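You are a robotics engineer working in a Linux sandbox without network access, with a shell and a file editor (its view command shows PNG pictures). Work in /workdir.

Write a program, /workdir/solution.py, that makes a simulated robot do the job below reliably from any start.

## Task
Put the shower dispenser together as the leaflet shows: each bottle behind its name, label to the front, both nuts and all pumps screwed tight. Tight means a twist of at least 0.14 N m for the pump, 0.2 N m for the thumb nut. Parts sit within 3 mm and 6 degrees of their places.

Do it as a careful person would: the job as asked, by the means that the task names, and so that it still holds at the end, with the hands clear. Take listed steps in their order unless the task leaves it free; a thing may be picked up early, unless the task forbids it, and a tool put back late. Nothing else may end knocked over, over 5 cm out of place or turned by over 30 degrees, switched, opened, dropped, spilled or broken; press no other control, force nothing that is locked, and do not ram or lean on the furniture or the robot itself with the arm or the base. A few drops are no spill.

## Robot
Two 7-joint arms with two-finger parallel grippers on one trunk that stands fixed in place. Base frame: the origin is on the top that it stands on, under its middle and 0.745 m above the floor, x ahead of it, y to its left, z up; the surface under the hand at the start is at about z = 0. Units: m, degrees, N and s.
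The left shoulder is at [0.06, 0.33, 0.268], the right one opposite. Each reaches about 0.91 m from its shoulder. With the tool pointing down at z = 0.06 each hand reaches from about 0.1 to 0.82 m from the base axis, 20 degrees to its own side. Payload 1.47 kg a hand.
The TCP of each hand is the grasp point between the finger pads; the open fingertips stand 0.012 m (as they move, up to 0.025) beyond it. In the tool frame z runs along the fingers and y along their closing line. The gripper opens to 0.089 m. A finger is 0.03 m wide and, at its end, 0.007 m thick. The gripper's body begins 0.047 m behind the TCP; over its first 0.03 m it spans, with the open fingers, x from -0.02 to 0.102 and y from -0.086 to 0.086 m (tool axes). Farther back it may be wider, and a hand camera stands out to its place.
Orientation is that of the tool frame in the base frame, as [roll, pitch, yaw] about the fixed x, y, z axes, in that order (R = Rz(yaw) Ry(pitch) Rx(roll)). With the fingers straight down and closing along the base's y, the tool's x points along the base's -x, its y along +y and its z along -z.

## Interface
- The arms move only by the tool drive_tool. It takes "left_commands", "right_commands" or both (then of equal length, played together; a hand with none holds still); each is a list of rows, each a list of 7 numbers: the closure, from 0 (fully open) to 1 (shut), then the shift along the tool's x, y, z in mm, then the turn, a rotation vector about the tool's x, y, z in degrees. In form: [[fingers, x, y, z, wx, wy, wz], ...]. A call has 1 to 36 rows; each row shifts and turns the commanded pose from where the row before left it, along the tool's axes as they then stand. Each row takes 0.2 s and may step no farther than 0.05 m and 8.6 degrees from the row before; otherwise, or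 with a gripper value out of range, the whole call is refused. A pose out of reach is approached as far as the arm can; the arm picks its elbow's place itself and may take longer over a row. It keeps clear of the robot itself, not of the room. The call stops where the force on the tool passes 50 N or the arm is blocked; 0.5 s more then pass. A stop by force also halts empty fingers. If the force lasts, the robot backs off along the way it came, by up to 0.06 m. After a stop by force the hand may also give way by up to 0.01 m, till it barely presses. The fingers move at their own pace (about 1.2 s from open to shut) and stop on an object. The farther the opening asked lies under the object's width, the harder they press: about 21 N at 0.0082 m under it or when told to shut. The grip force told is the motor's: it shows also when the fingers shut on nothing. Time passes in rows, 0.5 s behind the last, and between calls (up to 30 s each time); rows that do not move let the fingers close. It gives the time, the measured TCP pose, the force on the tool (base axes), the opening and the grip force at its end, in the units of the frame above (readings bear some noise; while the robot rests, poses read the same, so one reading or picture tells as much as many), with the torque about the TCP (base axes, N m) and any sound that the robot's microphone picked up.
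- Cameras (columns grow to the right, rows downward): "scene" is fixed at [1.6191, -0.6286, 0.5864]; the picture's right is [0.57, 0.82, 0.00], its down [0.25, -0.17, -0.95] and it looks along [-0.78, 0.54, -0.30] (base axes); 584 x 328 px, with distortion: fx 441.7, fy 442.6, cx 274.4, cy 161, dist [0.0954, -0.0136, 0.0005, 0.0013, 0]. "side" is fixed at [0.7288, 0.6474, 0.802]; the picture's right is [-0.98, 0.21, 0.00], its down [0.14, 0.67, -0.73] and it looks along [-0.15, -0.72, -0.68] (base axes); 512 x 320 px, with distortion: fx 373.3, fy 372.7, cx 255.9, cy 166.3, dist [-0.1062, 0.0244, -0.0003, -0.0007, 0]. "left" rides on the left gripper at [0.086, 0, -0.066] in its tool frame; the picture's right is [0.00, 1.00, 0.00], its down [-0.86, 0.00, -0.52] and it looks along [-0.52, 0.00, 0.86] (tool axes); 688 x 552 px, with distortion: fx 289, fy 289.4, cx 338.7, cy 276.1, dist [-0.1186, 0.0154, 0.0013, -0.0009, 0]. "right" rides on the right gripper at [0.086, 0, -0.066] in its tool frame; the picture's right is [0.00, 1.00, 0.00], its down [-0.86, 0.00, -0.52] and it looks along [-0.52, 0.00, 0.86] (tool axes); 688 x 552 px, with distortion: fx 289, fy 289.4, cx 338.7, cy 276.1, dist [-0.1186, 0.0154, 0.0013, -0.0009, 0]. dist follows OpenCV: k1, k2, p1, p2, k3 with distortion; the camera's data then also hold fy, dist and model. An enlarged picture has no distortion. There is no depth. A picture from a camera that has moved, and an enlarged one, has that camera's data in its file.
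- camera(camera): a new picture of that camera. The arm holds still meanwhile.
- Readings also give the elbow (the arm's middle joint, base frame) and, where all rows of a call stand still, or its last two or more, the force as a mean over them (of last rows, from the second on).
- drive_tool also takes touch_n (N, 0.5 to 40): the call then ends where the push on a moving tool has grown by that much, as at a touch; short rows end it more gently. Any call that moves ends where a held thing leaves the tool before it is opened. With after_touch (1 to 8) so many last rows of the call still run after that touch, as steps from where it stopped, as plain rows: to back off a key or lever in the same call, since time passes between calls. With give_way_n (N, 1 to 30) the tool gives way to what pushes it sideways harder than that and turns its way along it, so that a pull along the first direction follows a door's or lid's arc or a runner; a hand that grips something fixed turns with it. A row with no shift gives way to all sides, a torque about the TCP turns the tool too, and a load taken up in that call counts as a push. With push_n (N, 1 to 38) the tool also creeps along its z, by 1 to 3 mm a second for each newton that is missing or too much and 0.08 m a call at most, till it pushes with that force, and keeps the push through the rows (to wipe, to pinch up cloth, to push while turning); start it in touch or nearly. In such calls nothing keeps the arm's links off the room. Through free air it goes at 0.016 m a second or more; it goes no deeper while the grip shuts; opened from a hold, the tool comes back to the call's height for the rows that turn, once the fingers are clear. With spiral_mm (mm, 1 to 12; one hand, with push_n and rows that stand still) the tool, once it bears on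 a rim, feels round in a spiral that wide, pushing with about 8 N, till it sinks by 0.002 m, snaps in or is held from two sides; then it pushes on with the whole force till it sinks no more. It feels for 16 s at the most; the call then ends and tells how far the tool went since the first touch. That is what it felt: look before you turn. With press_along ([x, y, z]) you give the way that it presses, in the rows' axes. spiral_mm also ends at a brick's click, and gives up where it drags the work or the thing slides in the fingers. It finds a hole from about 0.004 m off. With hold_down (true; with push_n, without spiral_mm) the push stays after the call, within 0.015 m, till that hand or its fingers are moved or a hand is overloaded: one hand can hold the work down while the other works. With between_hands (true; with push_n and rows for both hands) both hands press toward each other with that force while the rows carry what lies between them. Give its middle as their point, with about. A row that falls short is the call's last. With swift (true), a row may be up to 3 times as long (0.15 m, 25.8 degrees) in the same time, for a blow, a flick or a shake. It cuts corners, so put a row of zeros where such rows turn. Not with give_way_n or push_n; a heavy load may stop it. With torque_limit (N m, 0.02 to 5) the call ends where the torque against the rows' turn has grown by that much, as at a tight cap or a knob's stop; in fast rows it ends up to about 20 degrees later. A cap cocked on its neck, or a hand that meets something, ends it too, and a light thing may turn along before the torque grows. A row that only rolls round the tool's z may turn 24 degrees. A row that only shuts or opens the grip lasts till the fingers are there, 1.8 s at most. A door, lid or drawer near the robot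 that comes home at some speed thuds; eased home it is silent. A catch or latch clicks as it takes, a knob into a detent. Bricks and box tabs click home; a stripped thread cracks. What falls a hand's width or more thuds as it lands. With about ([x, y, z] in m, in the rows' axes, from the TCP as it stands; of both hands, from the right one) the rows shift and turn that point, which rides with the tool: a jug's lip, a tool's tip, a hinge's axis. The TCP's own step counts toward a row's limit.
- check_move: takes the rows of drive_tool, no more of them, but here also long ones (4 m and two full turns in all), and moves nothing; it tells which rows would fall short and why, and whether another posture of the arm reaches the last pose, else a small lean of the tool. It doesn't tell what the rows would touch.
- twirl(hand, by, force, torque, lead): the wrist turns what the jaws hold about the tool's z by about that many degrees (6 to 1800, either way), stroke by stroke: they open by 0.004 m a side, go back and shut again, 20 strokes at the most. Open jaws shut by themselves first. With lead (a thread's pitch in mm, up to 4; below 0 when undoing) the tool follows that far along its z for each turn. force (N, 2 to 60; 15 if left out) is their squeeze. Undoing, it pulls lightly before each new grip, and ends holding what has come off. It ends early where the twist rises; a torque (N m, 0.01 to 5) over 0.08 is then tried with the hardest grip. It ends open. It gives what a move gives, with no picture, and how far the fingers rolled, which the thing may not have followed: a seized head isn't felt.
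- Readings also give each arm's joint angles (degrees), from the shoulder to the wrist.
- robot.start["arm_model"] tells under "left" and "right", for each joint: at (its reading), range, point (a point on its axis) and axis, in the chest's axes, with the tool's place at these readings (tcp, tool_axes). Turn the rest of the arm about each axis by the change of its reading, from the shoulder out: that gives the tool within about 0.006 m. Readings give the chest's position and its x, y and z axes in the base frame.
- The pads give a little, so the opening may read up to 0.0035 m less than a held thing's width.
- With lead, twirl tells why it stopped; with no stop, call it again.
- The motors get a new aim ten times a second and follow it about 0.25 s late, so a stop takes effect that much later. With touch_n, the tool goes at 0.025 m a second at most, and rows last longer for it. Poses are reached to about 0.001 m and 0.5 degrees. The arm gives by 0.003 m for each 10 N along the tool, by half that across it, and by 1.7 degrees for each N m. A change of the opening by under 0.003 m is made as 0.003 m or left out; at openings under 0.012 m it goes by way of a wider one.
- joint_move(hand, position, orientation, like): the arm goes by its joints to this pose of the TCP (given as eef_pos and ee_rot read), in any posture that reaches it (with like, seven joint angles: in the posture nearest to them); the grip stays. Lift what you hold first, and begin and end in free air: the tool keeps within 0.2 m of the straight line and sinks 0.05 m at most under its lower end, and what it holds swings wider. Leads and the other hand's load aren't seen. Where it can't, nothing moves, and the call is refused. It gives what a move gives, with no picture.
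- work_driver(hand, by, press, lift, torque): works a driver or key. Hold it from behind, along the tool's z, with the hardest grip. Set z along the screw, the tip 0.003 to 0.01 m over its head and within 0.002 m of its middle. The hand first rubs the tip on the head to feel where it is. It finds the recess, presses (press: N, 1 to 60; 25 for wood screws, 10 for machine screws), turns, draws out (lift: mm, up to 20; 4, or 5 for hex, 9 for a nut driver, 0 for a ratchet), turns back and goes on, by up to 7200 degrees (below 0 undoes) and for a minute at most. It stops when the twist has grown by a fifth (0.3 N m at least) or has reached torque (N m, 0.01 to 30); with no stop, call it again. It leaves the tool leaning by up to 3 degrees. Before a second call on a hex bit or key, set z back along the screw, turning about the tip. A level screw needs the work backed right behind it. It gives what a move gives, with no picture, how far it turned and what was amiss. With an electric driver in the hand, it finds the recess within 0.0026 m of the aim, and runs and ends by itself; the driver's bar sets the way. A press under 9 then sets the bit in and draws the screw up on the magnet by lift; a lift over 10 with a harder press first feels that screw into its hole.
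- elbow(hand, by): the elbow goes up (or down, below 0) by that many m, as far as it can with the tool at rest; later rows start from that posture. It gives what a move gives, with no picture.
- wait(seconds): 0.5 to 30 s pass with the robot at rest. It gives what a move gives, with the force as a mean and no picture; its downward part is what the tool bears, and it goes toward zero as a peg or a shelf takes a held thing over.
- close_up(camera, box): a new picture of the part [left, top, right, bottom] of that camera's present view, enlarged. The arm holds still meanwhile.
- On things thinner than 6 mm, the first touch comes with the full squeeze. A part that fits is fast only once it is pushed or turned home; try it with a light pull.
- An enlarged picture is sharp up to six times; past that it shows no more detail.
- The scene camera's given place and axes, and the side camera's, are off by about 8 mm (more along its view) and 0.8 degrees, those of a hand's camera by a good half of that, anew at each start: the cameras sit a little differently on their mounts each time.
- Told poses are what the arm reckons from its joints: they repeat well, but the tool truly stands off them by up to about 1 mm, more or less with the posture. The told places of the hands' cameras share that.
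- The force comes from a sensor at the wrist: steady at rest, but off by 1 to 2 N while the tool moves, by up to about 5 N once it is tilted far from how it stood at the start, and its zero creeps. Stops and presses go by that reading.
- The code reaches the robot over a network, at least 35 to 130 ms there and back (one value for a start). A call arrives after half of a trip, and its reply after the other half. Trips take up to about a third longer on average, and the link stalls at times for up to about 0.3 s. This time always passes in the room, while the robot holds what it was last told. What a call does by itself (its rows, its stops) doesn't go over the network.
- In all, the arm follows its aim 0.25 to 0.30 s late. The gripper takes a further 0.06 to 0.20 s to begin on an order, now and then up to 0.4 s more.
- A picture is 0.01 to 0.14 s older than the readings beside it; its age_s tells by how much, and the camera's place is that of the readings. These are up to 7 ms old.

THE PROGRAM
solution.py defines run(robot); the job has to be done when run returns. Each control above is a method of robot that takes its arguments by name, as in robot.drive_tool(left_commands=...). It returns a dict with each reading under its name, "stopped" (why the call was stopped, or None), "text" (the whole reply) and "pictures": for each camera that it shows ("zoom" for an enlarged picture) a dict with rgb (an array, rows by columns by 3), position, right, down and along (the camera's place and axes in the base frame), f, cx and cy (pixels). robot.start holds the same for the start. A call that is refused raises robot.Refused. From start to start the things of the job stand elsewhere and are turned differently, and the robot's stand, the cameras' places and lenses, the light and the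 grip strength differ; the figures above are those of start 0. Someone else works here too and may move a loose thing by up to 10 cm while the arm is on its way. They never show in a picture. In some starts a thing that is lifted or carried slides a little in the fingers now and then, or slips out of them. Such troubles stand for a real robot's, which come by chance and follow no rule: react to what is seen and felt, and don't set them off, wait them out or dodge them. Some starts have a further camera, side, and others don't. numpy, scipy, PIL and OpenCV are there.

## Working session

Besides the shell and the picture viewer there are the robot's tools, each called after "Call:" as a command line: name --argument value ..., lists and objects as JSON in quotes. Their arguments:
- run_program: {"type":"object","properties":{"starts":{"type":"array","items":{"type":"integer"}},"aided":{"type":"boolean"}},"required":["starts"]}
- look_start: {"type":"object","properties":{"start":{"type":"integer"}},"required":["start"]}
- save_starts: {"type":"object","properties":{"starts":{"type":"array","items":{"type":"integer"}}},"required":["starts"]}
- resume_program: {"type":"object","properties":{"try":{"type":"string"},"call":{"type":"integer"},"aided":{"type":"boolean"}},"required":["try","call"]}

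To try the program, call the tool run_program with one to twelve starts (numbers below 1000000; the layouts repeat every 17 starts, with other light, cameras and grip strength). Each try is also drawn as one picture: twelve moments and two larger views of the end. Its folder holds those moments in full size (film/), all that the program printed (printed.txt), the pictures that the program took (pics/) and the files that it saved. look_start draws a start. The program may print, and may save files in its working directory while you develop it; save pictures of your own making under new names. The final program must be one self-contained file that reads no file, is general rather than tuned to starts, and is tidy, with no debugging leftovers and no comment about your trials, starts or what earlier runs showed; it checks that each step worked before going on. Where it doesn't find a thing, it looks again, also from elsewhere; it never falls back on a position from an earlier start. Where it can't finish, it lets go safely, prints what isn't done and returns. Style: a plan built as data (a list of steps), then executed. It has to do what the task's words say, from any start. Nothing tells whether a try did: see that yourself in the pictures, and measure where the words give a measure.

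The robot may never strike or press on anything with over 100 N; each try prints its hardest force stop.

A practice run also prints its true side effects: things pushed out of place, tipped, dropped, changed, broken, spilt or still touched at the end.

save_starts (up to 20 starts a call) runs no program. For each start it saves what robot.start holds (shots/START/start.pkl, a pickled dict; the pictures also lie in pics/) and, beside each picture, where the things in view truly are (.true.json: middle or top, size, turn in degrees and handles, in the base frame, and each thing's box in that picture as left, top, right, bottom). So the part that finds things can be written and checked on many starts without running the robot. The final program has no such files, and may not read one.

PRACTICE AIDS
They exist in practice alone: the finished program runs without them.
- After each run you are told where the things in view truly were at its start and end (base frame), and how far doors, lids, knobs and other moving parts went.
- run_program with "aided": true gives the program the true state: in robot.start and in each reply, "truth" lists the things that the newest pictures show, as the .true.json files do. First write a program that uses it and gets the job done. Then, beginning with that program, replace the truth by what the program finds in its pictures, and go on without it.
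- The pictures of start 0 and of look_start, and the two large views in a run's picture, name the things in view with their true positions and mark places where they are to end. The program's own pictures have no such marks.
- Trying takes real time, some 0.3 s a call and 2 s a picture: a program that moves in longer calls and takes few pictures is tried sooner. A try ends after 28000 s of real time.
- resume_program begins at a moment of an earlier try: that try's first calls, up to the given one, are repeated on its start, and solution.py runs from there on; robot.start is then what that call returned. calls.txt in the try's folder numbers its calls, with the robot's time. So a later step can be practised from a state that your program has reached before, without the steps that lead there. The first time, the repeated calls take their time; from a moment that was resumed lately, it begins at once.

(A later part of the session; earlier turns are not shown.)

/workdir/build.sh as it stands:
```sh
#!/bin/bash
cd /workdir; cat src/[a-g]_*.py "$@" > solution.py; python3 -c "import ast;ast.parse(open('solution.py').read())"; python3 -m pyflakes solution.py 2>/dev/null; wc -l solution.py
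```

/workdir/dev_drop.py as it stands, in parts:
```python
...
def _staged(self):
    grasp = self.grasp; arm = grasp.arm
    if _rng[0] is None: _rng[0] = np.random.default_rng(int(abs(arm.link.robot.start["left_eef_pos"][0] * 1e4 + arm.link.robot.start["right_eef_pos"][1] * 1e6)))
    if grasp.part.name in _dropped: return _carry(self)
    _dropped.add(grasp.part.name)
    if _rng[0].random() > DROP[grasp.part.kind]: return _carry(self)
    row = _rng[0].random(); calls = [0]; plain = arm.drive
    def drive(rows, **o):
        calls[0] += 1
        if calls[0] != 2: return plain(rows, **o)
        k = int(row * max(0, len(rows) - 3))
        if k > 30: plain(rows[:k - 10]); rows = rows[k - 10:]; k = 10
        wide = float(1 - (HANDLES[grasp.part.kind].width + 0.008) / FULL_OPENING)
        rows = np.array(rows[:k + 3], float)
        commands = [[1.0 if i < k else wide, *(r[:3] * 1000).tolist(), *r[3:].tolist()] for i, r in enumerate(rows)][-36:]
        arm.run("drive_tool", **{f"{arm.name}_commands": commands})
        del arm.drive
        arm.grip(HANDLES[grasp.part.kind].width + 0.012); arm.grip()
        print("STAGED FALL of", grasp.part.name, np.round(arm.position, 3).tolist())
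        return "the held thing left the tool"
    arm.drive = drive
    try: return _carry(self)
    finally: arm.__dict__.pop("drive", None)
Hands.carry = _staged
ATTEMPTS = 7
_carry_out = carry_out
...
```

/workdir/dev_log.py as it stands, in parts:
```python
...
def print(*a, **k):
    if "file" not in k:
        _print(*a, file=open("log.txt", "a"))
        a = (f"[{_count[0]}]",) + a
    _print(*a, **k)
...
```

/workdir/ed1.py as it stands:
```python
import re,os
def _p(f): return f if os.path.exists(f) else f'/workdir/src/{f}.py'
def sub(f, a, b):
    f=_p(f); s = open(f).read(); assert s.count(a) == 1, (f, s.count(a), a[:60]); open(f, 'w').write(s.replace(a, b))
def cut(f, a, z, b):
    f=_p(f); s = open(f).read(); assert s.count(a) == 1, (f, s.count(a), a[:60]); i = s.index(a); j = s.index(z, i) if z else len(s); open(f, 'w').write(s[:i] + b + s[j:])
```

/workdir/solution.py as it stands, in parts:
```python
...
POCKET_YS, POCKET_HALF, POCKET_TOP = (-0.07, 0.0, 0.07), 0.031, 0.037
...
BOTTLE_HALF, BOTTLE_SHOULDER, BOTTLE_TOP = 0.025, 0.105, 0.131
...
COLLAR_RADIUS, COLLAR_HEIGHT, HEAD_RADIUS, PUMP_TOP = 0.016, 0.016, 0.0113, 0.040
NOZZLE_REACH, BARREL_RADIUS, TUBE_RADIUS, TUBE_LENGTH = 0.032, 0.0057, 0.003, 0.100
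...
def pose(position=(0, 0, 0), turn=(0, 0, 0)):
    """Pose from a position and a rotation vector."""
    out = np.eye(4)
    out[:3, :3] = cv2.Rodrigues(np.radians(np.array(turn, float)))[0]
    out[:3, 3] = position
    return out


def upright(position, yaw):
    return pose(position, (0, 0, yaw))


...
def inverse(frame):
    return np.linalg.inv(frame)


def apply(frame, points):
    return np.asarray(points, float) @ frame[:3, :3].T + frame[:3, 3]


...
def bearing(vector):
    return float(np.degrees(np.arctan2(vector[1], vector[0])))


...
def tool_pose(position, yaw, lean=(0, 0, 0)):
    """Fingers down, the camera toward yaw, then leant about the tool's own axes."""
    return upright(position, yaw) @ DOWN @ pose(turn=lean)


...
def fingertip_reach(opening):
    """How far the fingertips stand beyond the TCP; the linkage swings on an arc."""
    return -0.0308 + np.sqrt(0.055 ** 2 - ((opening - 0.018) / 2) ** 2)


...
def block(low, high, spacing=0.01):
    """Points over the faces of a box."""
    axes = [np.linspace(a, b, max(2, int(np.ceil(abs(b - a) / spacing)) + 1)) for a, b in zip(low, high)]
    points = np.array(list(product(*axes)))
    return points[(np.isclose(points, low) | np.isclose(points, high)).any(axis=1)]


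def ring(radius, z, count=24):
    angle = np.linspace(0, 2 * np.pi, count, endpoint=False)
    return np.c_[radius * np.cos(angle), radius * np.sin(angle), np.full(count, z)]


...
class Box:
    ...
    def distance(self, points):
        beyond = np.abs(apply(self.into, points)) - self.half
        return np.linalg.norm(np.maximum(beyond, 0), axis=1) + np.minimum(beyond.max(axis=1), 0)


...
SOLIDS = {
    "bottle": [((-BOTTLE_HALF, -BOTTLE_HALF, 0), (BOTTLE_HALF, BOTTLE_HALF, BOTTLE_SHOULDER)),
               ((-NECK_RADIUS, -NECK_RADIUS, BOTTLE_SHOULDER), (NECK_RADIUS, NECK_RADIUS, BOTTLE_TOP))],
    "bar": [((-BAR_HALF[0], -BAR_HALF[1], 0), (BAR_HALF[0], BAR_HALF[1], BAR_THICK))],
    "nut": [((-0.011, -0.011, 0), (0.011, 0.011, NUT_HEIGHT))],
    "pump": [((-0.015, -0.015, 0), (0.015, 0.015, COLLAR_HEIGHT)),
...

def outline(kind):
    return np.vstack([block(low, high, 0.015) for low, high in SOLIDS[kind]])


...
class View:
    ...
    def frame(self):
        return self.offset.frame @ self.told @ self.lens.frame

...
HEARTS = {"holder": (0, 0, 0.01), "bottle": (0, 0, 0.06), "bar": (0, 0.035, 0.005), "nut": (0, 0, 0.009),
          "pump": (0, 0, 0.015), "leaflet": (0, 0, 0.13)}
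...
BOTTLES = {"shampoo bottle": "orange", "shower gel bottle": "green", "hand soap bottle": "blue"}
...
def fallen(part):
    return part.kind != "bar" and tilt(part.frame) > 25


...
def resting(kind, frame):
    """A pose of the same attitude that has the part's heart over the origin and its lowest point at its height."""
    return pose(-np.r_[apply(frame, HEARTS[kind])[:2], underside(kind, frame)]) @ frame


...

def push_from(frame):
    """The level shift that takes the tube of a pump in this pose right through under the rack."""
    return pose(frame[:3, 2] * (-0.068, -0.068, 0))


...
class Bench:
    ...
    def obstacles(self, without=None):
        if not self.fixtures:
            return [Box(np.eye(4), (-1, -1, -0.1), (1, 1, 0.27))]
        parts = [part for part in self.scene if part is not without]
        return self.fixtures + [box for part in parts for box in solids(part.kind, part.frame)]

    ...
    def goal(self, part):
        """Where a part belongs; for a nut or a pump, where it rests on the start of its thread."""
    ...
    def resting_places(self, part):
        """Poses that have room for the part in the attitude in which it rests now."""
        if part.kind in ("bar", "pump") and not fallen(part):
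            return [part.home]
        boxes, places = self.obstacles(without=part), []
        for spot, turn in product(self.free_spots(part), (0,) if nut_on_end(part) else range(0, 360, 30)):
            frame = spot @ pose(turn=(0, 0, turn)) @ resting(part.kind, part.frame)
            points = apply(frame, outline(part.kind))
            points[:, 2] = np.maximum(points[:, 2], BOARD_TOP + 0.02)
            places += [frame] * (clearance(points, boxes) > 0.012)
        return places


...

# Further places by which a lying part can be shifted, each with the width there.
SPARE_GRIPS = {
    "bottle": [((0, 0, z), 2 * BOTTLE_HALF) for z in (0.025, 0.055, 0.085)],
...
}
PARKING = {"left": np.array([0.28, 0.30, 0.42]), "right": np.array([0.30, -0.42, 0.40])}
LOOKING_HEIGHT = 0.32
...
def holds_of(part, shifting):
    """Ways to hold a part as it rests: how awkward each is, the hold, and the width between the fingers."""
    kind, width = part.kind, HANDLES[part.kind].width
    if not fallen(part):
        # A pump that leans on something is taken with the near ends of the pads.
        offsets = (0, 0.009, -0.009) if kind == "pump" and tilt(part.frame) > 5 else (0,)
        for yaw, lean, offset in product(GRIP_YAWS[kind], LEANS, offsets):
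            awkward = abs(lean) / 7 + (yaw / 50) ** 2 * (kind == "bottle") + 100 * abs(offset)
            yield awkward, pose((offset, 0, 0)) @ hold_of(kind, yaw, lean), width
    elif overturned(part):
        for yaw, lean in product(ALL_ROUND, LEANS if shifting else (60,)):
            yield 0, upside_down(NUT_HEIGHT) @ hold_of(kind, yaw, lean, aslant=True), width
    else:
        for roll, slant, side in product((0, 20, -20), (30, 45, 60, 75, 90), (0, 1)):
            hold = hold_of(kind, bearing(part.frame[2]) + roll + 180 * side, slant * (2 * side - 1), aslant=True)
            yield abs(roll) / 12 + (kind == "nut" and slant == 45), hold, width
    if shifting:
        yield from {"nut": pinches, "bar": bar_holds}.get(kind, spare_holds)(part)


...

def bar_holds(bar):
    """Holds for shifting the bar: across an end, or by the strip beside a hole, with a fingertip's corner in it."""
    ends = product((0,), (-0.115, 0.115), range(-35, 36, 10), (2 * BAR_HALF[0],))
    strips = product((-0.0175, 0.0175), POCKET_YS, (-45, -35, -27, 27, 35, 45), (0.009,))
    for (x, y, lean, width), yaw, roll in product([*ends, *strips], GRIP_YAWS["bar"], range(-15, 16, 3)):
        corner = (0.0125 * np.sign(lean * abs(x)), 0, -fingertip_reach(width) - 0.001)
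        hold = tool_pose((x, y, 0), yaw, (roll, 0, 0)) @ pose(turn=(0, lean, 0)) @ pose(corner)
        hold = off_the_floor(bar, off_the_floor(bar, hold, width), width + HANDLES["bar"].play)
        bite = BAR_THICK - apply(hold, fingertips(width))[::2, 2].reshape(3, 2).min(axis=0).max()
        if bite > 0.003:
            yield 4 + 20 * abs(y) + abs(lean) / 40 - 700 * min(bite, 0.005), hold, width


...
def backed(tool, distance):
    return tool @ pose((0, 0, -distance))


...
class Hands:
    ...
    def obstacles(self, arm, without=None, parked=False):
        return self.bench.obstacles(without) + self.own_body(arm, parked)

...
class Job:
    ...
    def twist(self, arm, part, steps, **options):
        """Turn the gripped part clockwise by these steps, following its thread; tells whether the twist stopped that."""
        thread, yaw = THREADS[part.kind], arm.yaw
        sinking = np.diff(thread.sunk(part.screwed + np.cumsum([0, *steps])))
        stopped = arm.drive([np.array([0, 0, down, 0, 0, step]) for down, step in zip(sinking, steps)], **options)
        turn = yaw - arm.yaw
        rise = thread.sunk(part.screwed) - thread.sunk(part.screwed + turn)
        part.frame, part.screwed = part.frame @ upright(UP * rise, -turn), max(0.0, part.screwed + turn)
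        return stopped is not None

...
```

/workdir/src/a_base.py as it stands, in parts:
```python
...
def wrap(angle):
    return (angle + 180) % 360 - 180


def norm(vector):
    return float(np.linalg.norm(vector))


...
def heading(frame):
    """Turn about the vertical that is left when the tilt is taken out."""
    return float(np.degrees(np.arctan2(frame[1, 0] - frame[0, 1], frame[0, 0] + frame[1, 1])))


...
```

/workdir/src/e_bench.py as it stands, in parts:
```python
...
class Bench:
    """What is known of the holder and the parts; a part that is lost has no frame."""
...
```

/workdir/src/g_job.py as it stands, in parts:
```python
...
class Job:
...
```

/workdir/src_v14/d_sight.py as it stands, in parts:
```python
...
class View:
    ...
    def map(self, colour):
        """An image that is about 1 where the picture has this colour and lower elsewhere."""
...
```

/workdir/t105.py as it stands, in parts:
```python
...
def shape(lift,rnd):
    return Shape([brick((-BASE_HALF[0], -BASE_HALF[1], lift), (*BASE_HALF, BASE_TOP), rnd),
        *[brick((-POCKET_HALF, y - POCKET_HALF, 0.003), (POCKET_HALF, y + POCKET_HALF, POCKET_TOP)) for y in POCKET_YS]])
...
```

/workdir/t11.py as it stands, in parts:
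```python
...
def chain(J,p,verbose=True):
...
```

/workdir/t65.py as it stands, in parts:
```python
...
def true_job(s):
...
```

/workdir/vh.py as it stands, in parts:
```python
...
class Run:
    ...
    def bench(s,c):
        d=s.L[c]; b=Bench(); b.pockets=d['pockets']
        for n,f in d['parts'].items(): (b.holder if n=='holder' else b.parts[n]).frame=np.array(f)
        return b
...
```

```bash
cd /workdir && cat > e204.py <<'E'
from ed1 import *
sub('g_job','"""Turn the gripped part clockwise by these steps, following its thread; tells whether the twist stopped that."""','"""Turn the gripped part clockwise in these steps along its thread; tells whether the twist stopped that."""')
cut('f_hands','''
# Further places by which a lying part''','PARKING =','')
cut('f_hands','''        yield from {"nut": pinches''','def bar_holds','''        yield from {"bottle": body_holds, "bar": bar_holds, "nut": pinches, "pump": tube_holds}[kind](part)


def body_holds(bottle):
    """Holds for shifting a bottle by two opposite faces, such that it stays clear of the palm."""
    width, faces = 2 * BOTTLE_HALF, ring(1, 0, 4) @ bottle.frame[:3, :3].T
    for face, z, lean in product(faces[np.abs(faces[:, 2]) < 0.72], (0.02, 0.055, 0.085), range(-35, 36, 5)):
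        roll = -np.degrees(np.arcsin(face[2]))
        tool = tool_pose(apply(bottle.frame, (0, 0, z)), bearing(face) + 90, (roll, 0, 0)) @ pose(turn=(0, lean, 0))
        hold = inverse(bottle.frame) @ backed(tool, fingertip_reach(width) - 0.006)
        body = apply(inverse(hold), outline("bottle"))
        if body[np.abs(body[:, 0]) < 0.03, 2].min() > -0.035:
            yield 1 + 15 * abs(z - HEARTS["bottle"][2]) + abs(roll) / 30 + abs(lean) / 40, hold, width


def tube_holds(pump):
    """Holds for shifting a lying pump by its tube, such that the pads miss its collar."""
    into, lengthwise, width = inverse(pump.frame), pump.frame[:3, 2], TUBE_RADIUS + BARREL_RADIUS
    heights = np.arange(-0.08, -0.015, 0.01) if abs(lengthwise[2]) < 0.65 else ()
    for z, turn, lean, roll in product(heights, (0, 180), range(-35, 36, 5), (0, 8, -8, 16, -16)):
        hold = into @ tool_pose(apply(pump.frame, (0, 0, z)), bearing(lengthwise) + turn, (roll, lean, 0))
        if np.abs(apply(inverse(hold), ring(COLLAR_RADIUS, 0))[:, 0]).min() >= 0.019:
            awkward = 1 + 15 * abs(z - HEARTS["pump"][2]) + abs(roll) / 12 + abs(lean) / 40
            yield awkward, backed(hold, fingertip_reach(width) - 0.006), width


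''')
sub('c_space','def outline(kind):','@cache\ndef outline(kind):')
sub('e_bench','''def push_from(frame):''','''def laid_flat(frame):
    """The nearest attitude in which a bottle lies on one of its faces."""
    spin = 90 * round(bearing(frame[2] * (-1, 1, 0, 0)) / 90)
    return upright((0, 0, 0), bearing(frame[:3, 2])) @ pose(turn=(0, 90, 0)) @ pose(turn=(0, 0, spin))


def push_from(frame):''')
sub('e_bench','''        """Poses that have room for the part in the attitude in which it rests now."""''','''        """Poses that have room for the part in much the attitude in which it rests now."""''')
sub('e_bench','''        boxes, places = self.obstacles(without=part), []
        for spot, turn in product(self.free_spots''','''        boxes, places = self.obstacles(without=part), []
        attitude = laid_flat(part.frame) if part.kind == "bottle" and fallen(part) else part.frame
        for spot, turn in product(self.free_spots''')
sub('e_bench','''@ resting(part.kind, part.frame)
''','''@ resting(part.kind, attitude)
''')
E
python3 e204.py; ./build.sh; awk 'length>120' solution.py; grep -n "^HEARTS" -A2 solution.py; sed -n '/^HANDLES/,/^EASY/p' solution.py
cat > t126.py <<'E'
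"""MC: bottles resting on whatever is there. args: seed count"""
from t65 import *
rng=np.random.default_rng(int(sys.argv[1])); res=[]
PTS=np.vstack([block(l,h,0.006) for l,h in SOLIDS['bottle']])-HEARTS['bottle']
def heightmap(B,p):
    g=np.stack(np.meshgrid(np.arange(-.3,.35,.003),np.arange(-.5,.35,.003),indexing='ij'),-1); Hm=np.full(g.shape[:2],-.009)
    pts=np.c_[g.reshape(-1,2),np.zeros(g.size//2)]; w=apply(B.holder.frame,pts); flat=Hm.reshape(-1)
    for box in B.obstacles(p)[1:]:
        m=np.where(((w[:,:2]>box.low[:2])&(w[:,:2]<box.high[:2])).all(1))[0]
        for z in np.arange(max(0,box.low[2])+.0005,min(box.high[2],.2),.002):
            i=m[box.distance(np.c_[w[m,:2],np.full(len(m),z)])<0]; flat[i]=np.maximum(flat[i],z-.009+.0005)
    return Hm
def rest(Hm,xy,yaw):
    best=None
    for tip,spin in product(range(30,151,4),range(-44,45,4)):
        R=Rotation.from_euler('ZYZ',[yaw,tip,spin],degrees=True); q=R.apply(PTS)
        i=np.clip(((q[:,:2]+xy+(.3,.5))/.003+.5).astype(int),0,np.array(Hm.shape)-1); z=(Hm[i[:,0],i[:,1]]-q[:,2]).max()
        if best is None or z<best[0]: best=(z,R,tip,spin)
    z,R,tip,spin=best; return pose((*xy,z),R.as_rotvec(degrees=True))@pose(-np.array(HEARTS['bottle'])),z,tip,spin
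for i in range(int(sys.argv[2])):
    s=int(rng.integers(17)); J=true_job(s); B=J.bench; names=list(BOTTLES); k=int(rng.integers(3))
    if i==0 and sys.argv[1]=='0': s,k=13,2; J=true_job(s); B=J.bench
    for n in names[:k]: B.parts[n].frame=B.goal(B.parts[n]); B.fitted.add(B.parts[n])
    p=B.parts[names[k]]; Hm=heightmap(B,p)
    while True:
        xy=np.array([rng.uniform(-.1,.16),rng.uniform(-.17,POCKET_YS[k]+.06)]); yaw=rng.uniform(0,360)
        if i==0 and sys.argv[1]=='0': xy,yaw=np.array([-.061,.073]),180
        f,z,tip,spin=rest(Hm,xy,yaw)
        if z<.064: break
    p.frame=B.holder.frame@f; t0=time.process_time(); n=chain(J,p,False); res.append(n)
    if n<0 or i==0: print(i,'layout',s,names[k],(xy*1000).round(),'z',round(z*1000),'yaw',round(yaw),tip,spin,'->',n,'stuck at',(inverse(B.holder.frame)@p.frame)[:2,3]*1000,round(time.process_time()-t0),'s',flush=True)
res=np.array(res); print('steps',np.bincount(res[res>=0]),'none',(res<0).sum())
E
(OMP_NUM_THREADS=1 timeout 560 python3 t126.py 0 45 > v/mc1.txt 2>&1 &  SRC=src_v14 OMP_NUM_THREADS=1 timeout 560 python3 t126.py 0 45 > v/mc2.txt 2>&1; wait); cat v/mc1.txt; echo OLD; cat v/mc2.txt
```

```text
2128 solution.py
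771:HEARTS = {"holder": (0, 0, 0.01), "bottle": (0, 0, 0.06), "bar": (0, 0.035, 0.005), "nut": (0, 0, 0.009),
772-          "pump": (0, 0, 0.015), "leaflet": (0, 0, 0.13)}
773-
HANDLES = {
    "bottle": Handle(2 * NECK_RADIUS, 0.026, 0.1065, 0.107, 0.050, 0.032, 0.006, 3),
    "bar": Handle(2 * BAR_HALF[0], 0.012, -0.004, 0, 0.045, 0.032, 0.008, 3),
    "nut": Handle(2 * NUT_RADIUS, 0.017, 0.003, 0.001, 0.030, 0.013, 0.0035, 3),
    "pump": Handle(2 * COLLAR_RADIUS, 0.016, 0.0035, -0.003, 0.125, 0.012, 0.003, 4),
}
ALL_ROUND = tuple(range(-180, 180, 15))
GRIP_YAWS = {"bottle": ALL_ROUND, "bar": (-90, 90), "nut": ALL_ROUND, "pump": (0, 180)}
LEANS = (0, 10, -10, 20, -20, 30, -30)
PARKING = {"left": np.array([0.28, 0.30, 0.42]), "right": np.array([0.30, -0.42, 0.40])}
LOOKING_HEIGHT = 0.32
LANE = 0.078
EASY = 5
0 layout 13 hand soap bottle [-61.  73.] z 47 yaw 180 126 0 -> 2 stuck at [ -50. -200.] 3 s
steps [ 0 16 26  2  1] none 0
OLD
0 layout 13 hand soap bottle [-61.  73.] z 47 yaw 180 126 0 -> -1 stuck at [-12.5  73. ] 0 s
steps [ 0 16 26  2] none 1
```

```bash
cd /workdir && sed -i 's/        if z<.064: break/        if .03<z<.075: break/' t126.py && (OMP_NUM_THREADS=1 timeout 570 python3 t126.py 1 110 > v/mc1.txt 2>&1 &  OMP_NUM_THREADS=1 timeout 570 python3 t126.py 2 110 > v/mc2.txt 2>&1; wait); cat v/mc1.txt v/mc2.txt
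```

```text
0 layout 8 shower gel bottle [ 147. -137.] z 42 yaw 342 90 0 -> 2 stuck at [  70. -200.] 4 s
steps [ 0 38 67  5] none 0
0 layout 14 shampoo bottle [-22. -40.] z 62 yaw 33 90 0 -> 1 stuck at [  30. -200.] 0 s
steps [ 0 37 71  1  1] none 0
```

```bash
cd /workdir && sed 's/row = _rng\[0\].random();/row = _rng[0].integers(1, 7);/; s/k = int(row \* max(0, len(rows) - 3))/k = max(0, len(rows) - 4 - int(row))/; s/^DROP = .*/DROP = {"bottle": 1, "bar": 0, "nut": 0, "pump": 0}/; s/^ATTEMPTS = 7/ATTEMPTS = 9/' dev_drop.py > dev_late.py && cat > dev_nozzle.py <<'E'


# ==== dev only: pumps started at wrong headings, no nuts
PLAN = [s for s in PLAN if "nut" not in s[0] and "look the" not in s[0]]
_goal = Bench.goal
Bench.goal = lambda self, p: _goal(self, p) @ pose(turn=(0, 0, {"pump 1": -20, "pump 2": 14, "pump 3": -9}.get(p.name, 0)))
_lan = Job.look_at_nozzle
def _l(self, arm, pump):
    before = pump.screwed; r = _lan(self, arm, pump)
    t = min((x for x in self.link.state["truth"] if x["name"] == "pump"), key=lambda x: norm(np.array(x["centre"][:2]) - pump.frame[:2, 3]))
    print(pump.name, round(before), round(pump.screwed), "seen", round(r), "true", round(wrap(t["yaw"] - 90 - heading(self.bench.holder.frame))))
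    return r
Job.look_at_nozzle = _l
_p0 = print
def print(*a, **k):
    if "(the held thing left the tool)" not in " ".join(map(str, a)) or "file" in k: _p0(*a, **k)
E
./build.sh dev_late.py dev_nozzle.py dev_log.py
```

```text
2261 solution.py
```

Call:
run_program --starts '[166,161,6,15,9,16,11]' --aided true

```text
start 166: the program ran to its end; ended at 2037 s after 1083 calls; force stops 0; side effects: none; picture: runs/064_start166/film.png
truly, at the start (base frame, m): shampoo bottle middle [0.56, -0.288, 0.075], turned 96.0 degrees; shower gel bottle middle [0.47, -0.23, 0.075], turned 82.0 degrees; hand soap bottle middle [0.645, -0.315, 0.075], turned -92.0 degrees; locking bar middle [0.655, -0.03, 0.024], turned 90.0 degrees; pump middle [0.635, 0.247, 0.091], turned -180.0 degrees; pump middle [0.56, 0.247, 0.091], turned -180.0 degrees; pump middle [0.485, 0.247, 0.091], turned -180.0 degrees; thumb nut middle [0.658, 0.16, 0.017], turned 86.0 degrees; thumb nut middle [0.57, 0.16, 0.017], turned 90.0 degrees; shower dispenser leaflet middle [0.238, 0.081, 0.133], turned 83.0 degrees; dispenser holder middle [0.515, -0.03, 0.077], turned 90.0 degrees; beige work board middle [0.56, -0.03, 0.061], turned 90.0 degrees
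truly, at the end (base frame, m): shampoo bottle middle [0.515, -0.1, 0.087], turned 88.0 degrees; shower gel bottle middle [0.515, -0.03, 0.087], turned 88.0 degrees; hand soap bottle middle [0.515, 0.04, 0.087], turned 88.0 degrees; locking bar middle [0.515, -0.03, 0.129], turned 90.0 degrees; pump middle [0.522, 0.043, 0.11], turned 113.0 degrees; pump middle [0.519, -0.023, 0.11], turned 148.0 degrees; pump middle [0.522, -0.101, 0.11], turned 77.0 degrees; thumb nut middle [0.658, 0.16, 0.017], turned 86.0 degrees; thumb nut middle [0.57, 0.16, 0.017], turned 90.0 degrees; shower dispenser leaflet middle [0.238, 0.081, 0.133], turned 83.0 degrees
[65] STAGED FALL of shampoo bottle [0.593, -0.099, 0.201]
[102] STAGED FALL of shower gel bottle [0.553, -0.03, 0.202]
[162] stand the shower gel bottle behind its name: the shower gel bottle is not where it was seen
[197] stand the shower gel bottle behind its name: the right hand did not arrive (stopped in row 5 (right hand): the held thing left the tool; the commanded pose is now the measured one)
[232] stand the shower gel bottle behind its name: the right hand did not arrive (stopped in row 4 (right hand): the held thing left the tool; the commanded pose is now the measured one)
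[271] NOTE heard: thud | stopped in row 9 (left hand): the held thing left the tool; the commanded pose is now the measured one
[271] stand the shower gel bottle behind its name: the left hand did not arrive (stopped in row 9 (left hand): the held thing left the tool; the commanded pose is now the measured one)
[380] STAGED FALL of hand soap bottle [0.528, 0.04, 0.203]
[497] lay the locking bar over the necks: the right hand did not arrive (stopped in row 4 (right hand): the held thing left the tool; the commanded pose is now the measured one)
[582] pump 1 719 719 seen -20 true -20
[595] pump 1 359 374 seen -35 true -36
[649] pump 1 777 764 seen -45 true -45
[662] pump 1 404 419 seen -60 true -61
[769] pump 2 736 723 seen 11 true 11
[782] pump 2 363 367 seen 6 true 6
[838] pump 2 778 782 seen -59 true -59
[856] pump 2 422 453 seen -90 true -75
[952] pump 3 725 719 seen -10 true -11
[970] pump 3 359 373 seen -23 true -25
[1024] pump 3 797 783 seen -63 true -64
[1037] pump 3 423 456 seen -96 true -79
[1083] The dispenser is put together.
[1083] real time 2571 cpu 126 turned [791, 742, 778]

start 161: the program ran to its end; ended at 1799 s after 871 calls; force stops 0; side effects: none; picture: runs/064_start161/film.png
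truly, at the start (base frame, m): shampoo bottle middle [0.56, -0.288, 0.075], turned 96.0 degrees; shower gel bottle middle [0.47, -0.23, 0.075], turned 82.0 degrees; hand soap bottle middle [0.655, -0.363, 0.075], turned -168.0 degrees; locking bar middle [0.655, -0.03, 0.024], turned 90.0 degrees; pump middle [0.635, 0.247, 0.091], turned -180.0 degrees; pump middle [0.56, 0.247, 0.091], turned -180.0 degrees; pump middle [0.485, 0.247, 0.091], turned -180.0 degrees; thumb nut middle [0.65, 0.16, 0.017], turned 90.0 degrees; thumb nut middle [0.57, 0.16, 0.017], turned 90.0 degrees; shower dispenser leaflet middle [0.218, 0.013, 0.133], turned 94.0 degrees; red t-shirt middle [0.54, 0.786, 0.028], its own corners (two of the hem, then the upper outer ends) [[0.603, 0.768, 0.002], [0.574, 0.855, 0.002], [0.544, 0.882, 0.001], [0.584, 0.704, 0.001]], the middle of its top edge [0.44, 0.807, 0.002], 20% lying open; dispenser holder middle [0.515, -0.03, 0.077], turned 90.0 degrees; beige work board middle [0.56, -0.03, 0.061], turned 90.0 degrees
truly, at the end (base frame, m): shampoo bottle middle [0.515, -0.1, 0.087], turned 88.0 degrees; shower gel bottle middle [0.515, -0.03, 0.087], turned 88.0 degrees; hand soap bottle middle [0.515, 0.04, 0.087], turned 88.0 degrees; locking bar middle [0.516, -0.031, 0.129], turned 90.0 degrees; pump middle [0.522, 0.042, 0.11], turned 108.0 degrees; pump middle [0.521, -0.034, 0.11], turned 58.0 degrees; pump middle [0.522, -0.099, 0.11], turned 100.0 degrees; thumb nut middle [0.65, 0.16, 0.017], turned 90.0 degrees; thumb nut middle [0.57, 0.16, 0.017], turned 90.0 degrees; shower dispenser leaflet middle [0.218, 0.013, 0.133], turned 94.0 degrees
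[0] find the holder: the holder is not in sight
[77] STAGED FALL of shampoo bottle [0.554, -0.1, 0.201]
[178] stand the shampoo bottle behind its name: the right hand did not arrive (stopped in row 4 (right hand): the held thing left the tool; the commanded pose is now the measured one)
[215] STAGED FALL of shower gel bottle [0.593, -0.045, 0.199]
[266] STAGED FALL of hand soap bottle [0.593, 0.013, 0.198]
[371] pump 1 719 718 seen -20 true -20
[384] pump 1 358 358 seen -20 true -20
[435] pump 1 746 746 seen -27 true -27
[448] pump 1 386 386 seen -27 true -26
[551] pump 2 718 718 seen 15 true 15
[564] pump 2 358 358 seen 15 true 15
[620] pump 2 743 741 seen -23 true -25
[638] pump 2 381 381 seen -23 true -25
[738] pump 3 718 716 seen -7 true -8
[756] pump 3 356 356 seen -7 true -8
[807] pump 3 752 753 seen -38 true -36
[825] pump 3 394 394 seen -38 true -37
[871] The dispenser is put together.
[871] real time 2331 cpu 99 turned [736, 773, 737]

start 6: the program ran to its end; ended at 1856 s after 895 calls; force stops 0; side effects: none; picture: runs/064_start6/film.png
truly, at the start (base frame, m): shampoo bottle middle [0.263, -0.175, 0.075], turned 51.0 degrees; shower gel bottle middle [0.221, -0.064, 0.075], turned 56.0 degrees; hand soap bottle middle [0.286, -0.28, 0.075], turned 49.0 degrees; locking bar middle [0.513, -0.06, 0.024], turned 45.0 degrees; pump middle [0.695, 0.15, 0.091], turned 135.0 degrees; pump middle [0.642, 0.203, 0.091], turned 135.0 degrees; pump middle [0.588, 0.256, 0.091], turned 135.0 degrees; thumb nut middle [0.644, 0.093, 0.017], turned 11.0 degrees; thumb nut middle [0.587, 0.134, 0.017], turned 45.0 degrees; shower dispenser leaflet middle [0.269, 0.297, 0.133], turned 67.0 degrees; dispenser holder middle [0.414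, 0.039, 0.077], turned 45.0 degrees; beige work board middle [0.445, 0.007, 0.061], turned 45.0 degrees
truly, at the end (base frame, m): shampoo bottle middle [0.364, -0.011, 0.087], turned 43.0 degrees; shower gel bottle middle [0.414, 0.039, 0.087], turned 43.0 degrees; hand soap bottle middle [0.463, 0.088, 0.087], turned 43.0 degrees; locking bar middle [0.414, 0.04, 0.129], turned 45.0 degrees; pump middle [0.466, 0.081, 0.11], turned 19.0 degrees; pump middle [0.421, 0.038, 0.11], turned 81.0 degrees; pump middle [0.368, -0.017, 0.11], turned 29.0 degrees; thumb nut middle [0.644, 0.093, 0.017], turned 11.0 degrees; thumb nut middle [0.587, 0.134, 0.017], turned 45.0 degrees; shower dispenser leaflet middle [0.269, 0.297, 0.133], turned 67.0 degrees
[67] STAGED FALL of shampoo bottle [0.41, -0.056, 0.201]
[114] STAGED FALL of shower gel bottle [0.459, -0.007, 0.201]
[161] STAGED FALL of hand soap bottle [0.474, 0.079, 0.201]
[383] pump 1 717 718 seen -19 true -18
[401] pump 1 358 359 seen -20 true -18
[452] pump 1 764 762 seen -43 true -43
[465] pump 1 402 402 seen -44 true -44
[570] pump 2 717 716 seen 18 true 16
[588] pump 2 355 356 seen 18 true 17
[649] pump 2 778 779 seen -64 true -63
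[662] pump 2 419 419 seen -63 true -63
[762] pump 3 718 719 seen -8 true -8
[780] pump 3 359 359 seen -8 true -8
[831] pump 3 752 751 seen -32 true -32
[844] pump 3 391 392 seen -33 true -33
[895] The dispenser is put together.
[895] real time 2389 cpu 98 turned [778, 742, 779]

start 15: the program ran to its end; ended at 1582 s after 770 calls; force stops 0; side effects: none; picture: runs/064_start15/film.png
truly, at the start (base frame, m): shampoo bottle middle [0.671, -0.161, 0.075], turned 141.0 degrees; shower gel bottle middle [0.566, -0.184, 0.075], turned 127.0 degrees; hand soap bottle middle [0.775, -0.138, 0.075], turned 139.0 degrees; locking bar middle [0.555, 0.089, 0.024], turned 135.0 degrees; pump middle [0.345, 0.27, 0.091], turned -135.0 degrees; pump middle [0.292, 0.217, 0.091], turned -135.0 degrees; pump middle [0.239, 0.164, 0.091], turned -135.0 degrees; thumb nut middle [0.429, 0.225, 0.017], turned 180.0 degrees; thumb nut middle [0.361, 0.163, 0.017], turned 135.0 degrees; beige work board middle [0.488, 0.021, 0.061], turned 135.0 degrees; dispenser holder middle [0.456, -0.011, 0.077], turned 135.0 degrees; shower dispenser leaflet middle [0.271, -0.186, 0.076], turned 135.0 degrees
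truly, at the end (base frame, m): shampoo bottle middle [0.506, -0.06, 0.087], turned 133.0 degrees; shower gel bottle middle [0.456, -0.01, 0.087], turned 133.0 degrees; hand soap bottle middle [0.407, 0.039, 0.087], turned 133.0 degrees; locking bar middle [0.458, -0.011, 0.129], turned 135.0 degrees; pump middle [0.413, 0.044, 0.11], turned 129.0 degrees; pump middle [0.464, -0.009, 0.11], turned 99.0 degrees; pump middle [0.511, -0.055, 0.11], turned 131.0 degrees; thumb nut middle [0.429, 0.225, 0.017], turned 180.0 degrees; thumb nut middle [0.361, 0.163, 0.017], turned 135.0 degrees; shower dispenser leaflet middle [0.271, -0.186, 0.076], turned 135.0 degrees
[69] STAGED FALL of shampoo bottle [0.552, -0.013, 0.202]
[106] STAGED FALL of shower gel bottle [0.542, 0.014, 0.193]
[129] stand the shower gel bottle behind its name: the fingers met something on the way to the shower gel bottle
[229] STAGED FALL of hand soap bottle [0.461, 0.097, 0.203]
[328] pump 1 717 717 seen -17 true -17
[341] pump 1 357 357 seen -17 true -17
[382] pump 1 736 734 seen -16 true -16
[395] pump 1 374 374 seen -16 true -16
[485] pump 2 719 717 seen 15 true 15
[498] pump 2 357 357 seen 15 true 14
[549] pump 2 744 741 seen -25 true -25
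[562] pump 2 381 381 seen -25 true -25
[652] pump 3 717 716 seen -7 true -7
[665] pump 3 356 356 seen -7 true -7
[706] pump 3 773 772 seen -56 true -57
[724] pump 3 412 412 seen -56 true -57
[770] The dispenser is put together.
[770] real time 2107 cpu 100 turned [738, 780, 779]

start 9: the program ran to its end; ended at 1566 s after 740 calls; force stops 0; side effects: none; picture: runs/064_start9/film.png
truly, at the start (base frame, m): shampoo bottle middle [0.51, -0.238, 0.075], turned 96.0 degrees; shower gel bottle middle [0.42, -0.18, 0.075], turned 82.0 degrees; hand soap bottle middle [0.6, -0.296, 0.075], turned 94.0 degrees; locking bar middle [0.605, 0.02, 0.024], turned 90.0 degrees; pump middle [0.585, 0.297, 0.091], turned -180.0 degrees; pump middle [0.51, 0.297, 0.091], turned -180.0 degrees; pump middle [0.435, 0.297, 0.091], turned -180.0 degrees; thumb nut middle [0.6, 0.21, 0.017], turned 90.0 degrees; thumb nut middle [0.52, 0.21, 0.017], turned 90.0 degrees; shower dispenser leaflet middle [0.197, 0.035, 0.133], turned 94.0 degrees; dispenser holder middle [0.465, 0.02, 0.077], turned 90.0 degrees; beige work board middle [0.51, 0.02, 0.061], turned 90.0 degrees
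truly, at the end (base frame, m): shampoo bottle middle [0.465, -0.05, 0.087], turned 88.0 degrees; shower gel bottle middle [0.465, 0.02, 0.087], turned 88.0 degrees; hand soap bottle middle [0.465, 0.09, 0.087], turned 88.0 degrees; locking bar middle [0.465, 0.019, 0.129], turned 90.0 degrees; pump middle [0.47, 0.096, 0.11], turned 138.0 degrees; pump middle [0.472, 0.023, 0.11], turned 111.0 degrees; pump middle [0.472, -0.049, 0.11], turned 94.0 degrees; thumb nut middle [0.6, 0.21, 0.017], turned 90.0 degrees; thumb nut middle [0.52, 0.21, 0.017], turned 90.0 degrees; shower dispenser leaflet middle [0.199, 0.036, 0.133], turned 93.0 degrees
[67] STAGED FALL of shampoo bottle [0.543, -0.087, 0.189]
[105] STAGED FALL of shower gel bottle [0.542, 0.019, 0.201]
[149] STAGED FALL of hand soap bottle [0.529, 0.09, 0.202]
[248] pump 1 717 717 seen -18 true -19
[266] pump 1 357 357 seen -19 true -20
[317] pump 1 778 781 seen -64 true -63
[335] pump 1 421 422 seen -65 true -63
[430] pump 2 717 717 seen 14 true 14
[443] pump 2 357 359 seen 13 true 12
[499] pump 2 770 767 seen -49 true -49
[517] pump 2 407 407 seen -50 true -49
[612] pump 3 719 718 seen -7 true -8
[630] pump 3 358 358 seen -7 true -8
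[681] pump 3 779 780 seen -61 true -61
[694] pump 3 420 420 seen -62 true -62
[740] The dispenser is put together.
[740] real time 2126 cpu 72 turned [778, 747, 735]

start 16: the program ran to its end; ended at 2054 s after 1036 calls; force stops 0; side effects: none; picture: runs/064_start16/film.png
truly, at the start (base frame, m): shampoo bottle middle [0.56, -0.338, 0.075], turned 96.0 degrees; shower gel bottle middle [0.47, -0.28, 0.075], turned 82.0 degrees; hand soap bottle middle [0.647, -0.358, 0.075], turned 171.0 degrees; locking bar middle [0.655, -0.08, 0.024], turned 90.0 degrees; pump middle [0.635, 0.197, 0.091], turned -180.0 degrees; pump middle [0.56, 0.197, 0.091], turned -180.0 degrees; pump middle [0.485, 0.197, 0.091], turned -180.0 degrees; thumb nut middle [0.642, 0.092, 0.017], turned -142.0 degrees; thumb nut middle [0.572, 0.091, 0.017], turned 90.0 degrees; shower dispenser leaflet middle [0.229, -0.043, 0.133], turned 86.0 degrees; dispenser holder middle [0.515, -0.08, 0.077], turned 90.0 degrees; beige work board middle [0.56, -0.08, 0.061], turned 90.0 degrees
truly, at the end (base frame, m): shampoo bottle middle [0.515, -0.15, 0.087], turned 88.0 degrees; shower gel bottle middle [0.515, -0.08, 0.087], turned 88.0 degrees; hand soap bottle middle [0.515, -0.01, 0.087], turned 88.0 degrees; locking bar middle [0.515, -0.081, 0.129], turned 90.0 degrees; pump middle [0.522, -0.008, 0.11], turned 101.0 degrees; pump middle [0.522, -0.079, 0.11], turned 100.0 degrees; pump middle [0.521, -0.153, 0.11], turned 66.0 degrees; thumb nut middle [0.642, 0.092, 0.017], turned -143.0 degrees; thumb nut middle [0.578, 0.102, 0.017], turned 98.0 degrees
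[65] STAGED FALL of shampoo bottle [0.592, -0.149, 0.203]
[102] STAGED FALL of shower gel bottle [0.552, -0.08, 0.201]
[214] STAGED FALL of hand soap bottle [0.527, -0.009, 0.202]
[250] stand the hand soap bottle behind its name: the fingers met something on the way to the hand soap bottle
[286] stand the hand soap bottle behind its name: the fingers met something on the way to the hand soap bottle
[320] stand the hand soap bottle behind its name: the fingers met something on the way to the hand soap bottle
[342] stand the hand soap bottle behind its name: the fingers met something on the way to the hand soap bottle
[530] pump 1 718 717 seen -19 true -19
[543] pump 1 357 357 seen -19 true -19
[594] pump 1 751 751 seen -32 true -32
[607] pump 1 391 391 seen -32 true -32
[718] pump 2 717 719 seen 13 true 14
[736] pump 2 359 360 seen 12 true 13
[787] pump 2 746 746 seen -26 true -26
[800] pump 2 386 386 seen -26 true -26
[903] pump 3 719 718 seen -8 true -10
[921] pump 3 358 360 seen -10 true -11
[972] pump 3 750 748 seen -29 true -31
[990] pump 3 388 389 seen -30 true -31
[1036] The dispenser is put together.
[1036] real time 2575 cpu 134 turned [774, 736, 736]

start 11: the program ran to its end; ended at 1669 s after 783 calls; force stops 0; side effects: none; picture: runs/064_start11/film.png
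truly, at the start (base frame, m): shampoo bottle middle [0.542, -0.249, 0.075], turned 98.0 degrees; shower gel bottle middle [0.47, -0.18, 0.075], turned 82.0 degrees; hand soap bottle middle [0.666, -0.307, 0.075], turned 111.0 degrees; locking bar middle [0.655, 0.02, 0.024], turned 90.0 degrees; pump middle [0.635, 0.297, 0.091], turned -180.0 degrees; pump middle [0.56, 0.297, 0.091], turned -180.0 degrees; pump middle [0.485, 0.297, 0.091], turned -180.0 degrees; thumb nut middle [0.65, 0.21, 0.017], turned 90.0 degrees; thumb nut middle [0.57, 0.21, 0.017], turned 90.0 degrees; shower dispenser leaflet middle [0.259, 0.072, 0.133], turned 99.0 degrees; dispenser holder middle [0.515, 0.02, 0.077], turned 90.0 degrees; beige work board middle [0.56, 0.02, 0.061], turned 90.0 degrees
truly, at the end (base frame, m): shampoo bottle middle [0.515, -0.05, 0.087], turned 88.0 degrees; shower gel bottle middle [0.515, 0.02, 0.087], turned 88.0 degrees; hand soap bottle middle [0.515, 0.09, 0.087], turned 88.0 degrees; locking bar middle [0.516, 0.02, 0.129], turned 90.0 degrees; pump middle [0.522, 0.092, 0.11], turned 102.0 degrees; pump middle [0.522, 0.021, 0.11], turned 94.0 degrees; pump middle [0.522, -0.05, 0.11], turned 90.0 degrees; thumb nut middle [0.65, 0.21, 0.017], turned 90.0 degrees; thumb nut middle [0.57, 0.21, 0.017], turned 90.0 degrees; shower dispenser leaflet middle [0.259, 0.072, 0.133], turned 99.0 degrees
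[69] STAGED FALL of shampoo bottle [0.593, -0.088, 0.188]
[121] STAGED FALL of shower gel bottle [0.592, -0.023, 0.194]
[154] stand the shower gel bottle behind its name: the right hand did not arrive (stopped in row 4 (right hand): the held thing left the tool; the commanded pose is now the measured one)
[191] NOTE heard: thud | stopped in row 13 (right hand): the held thing left the tool; the commanded pose is now the measured one
[193] STAGED FALL of hand soap bottle [0.603, -0.142, 0.304]
[290] pump 1 719 717 seen -17 true -19
[308] pump 1 357 365 seen -25 true -27
[359] pump 1 748 745 seen -29 true -31
[377] pump 1 385 393 seen -37 true -38
[473] pump 2 719 712 seen 20 true 20
[486] pump 2 352 353 seen 19 true 19
[542] pump 2 746 742 seen -29 true -31
[560] pump 2 382 391 seen -38 true -40
[655] pump 3 718 714 seen -5 true -7
[673] pump 3 354 354 seen -5 true -7
[724] pump 3 771 771 seen -58 true -58
[737] pump 3 411 411 seen -58 true -58
[783] The dispenser is put together.
[783] real time 2202 cpu 91 turned [743, 736, 763]
```

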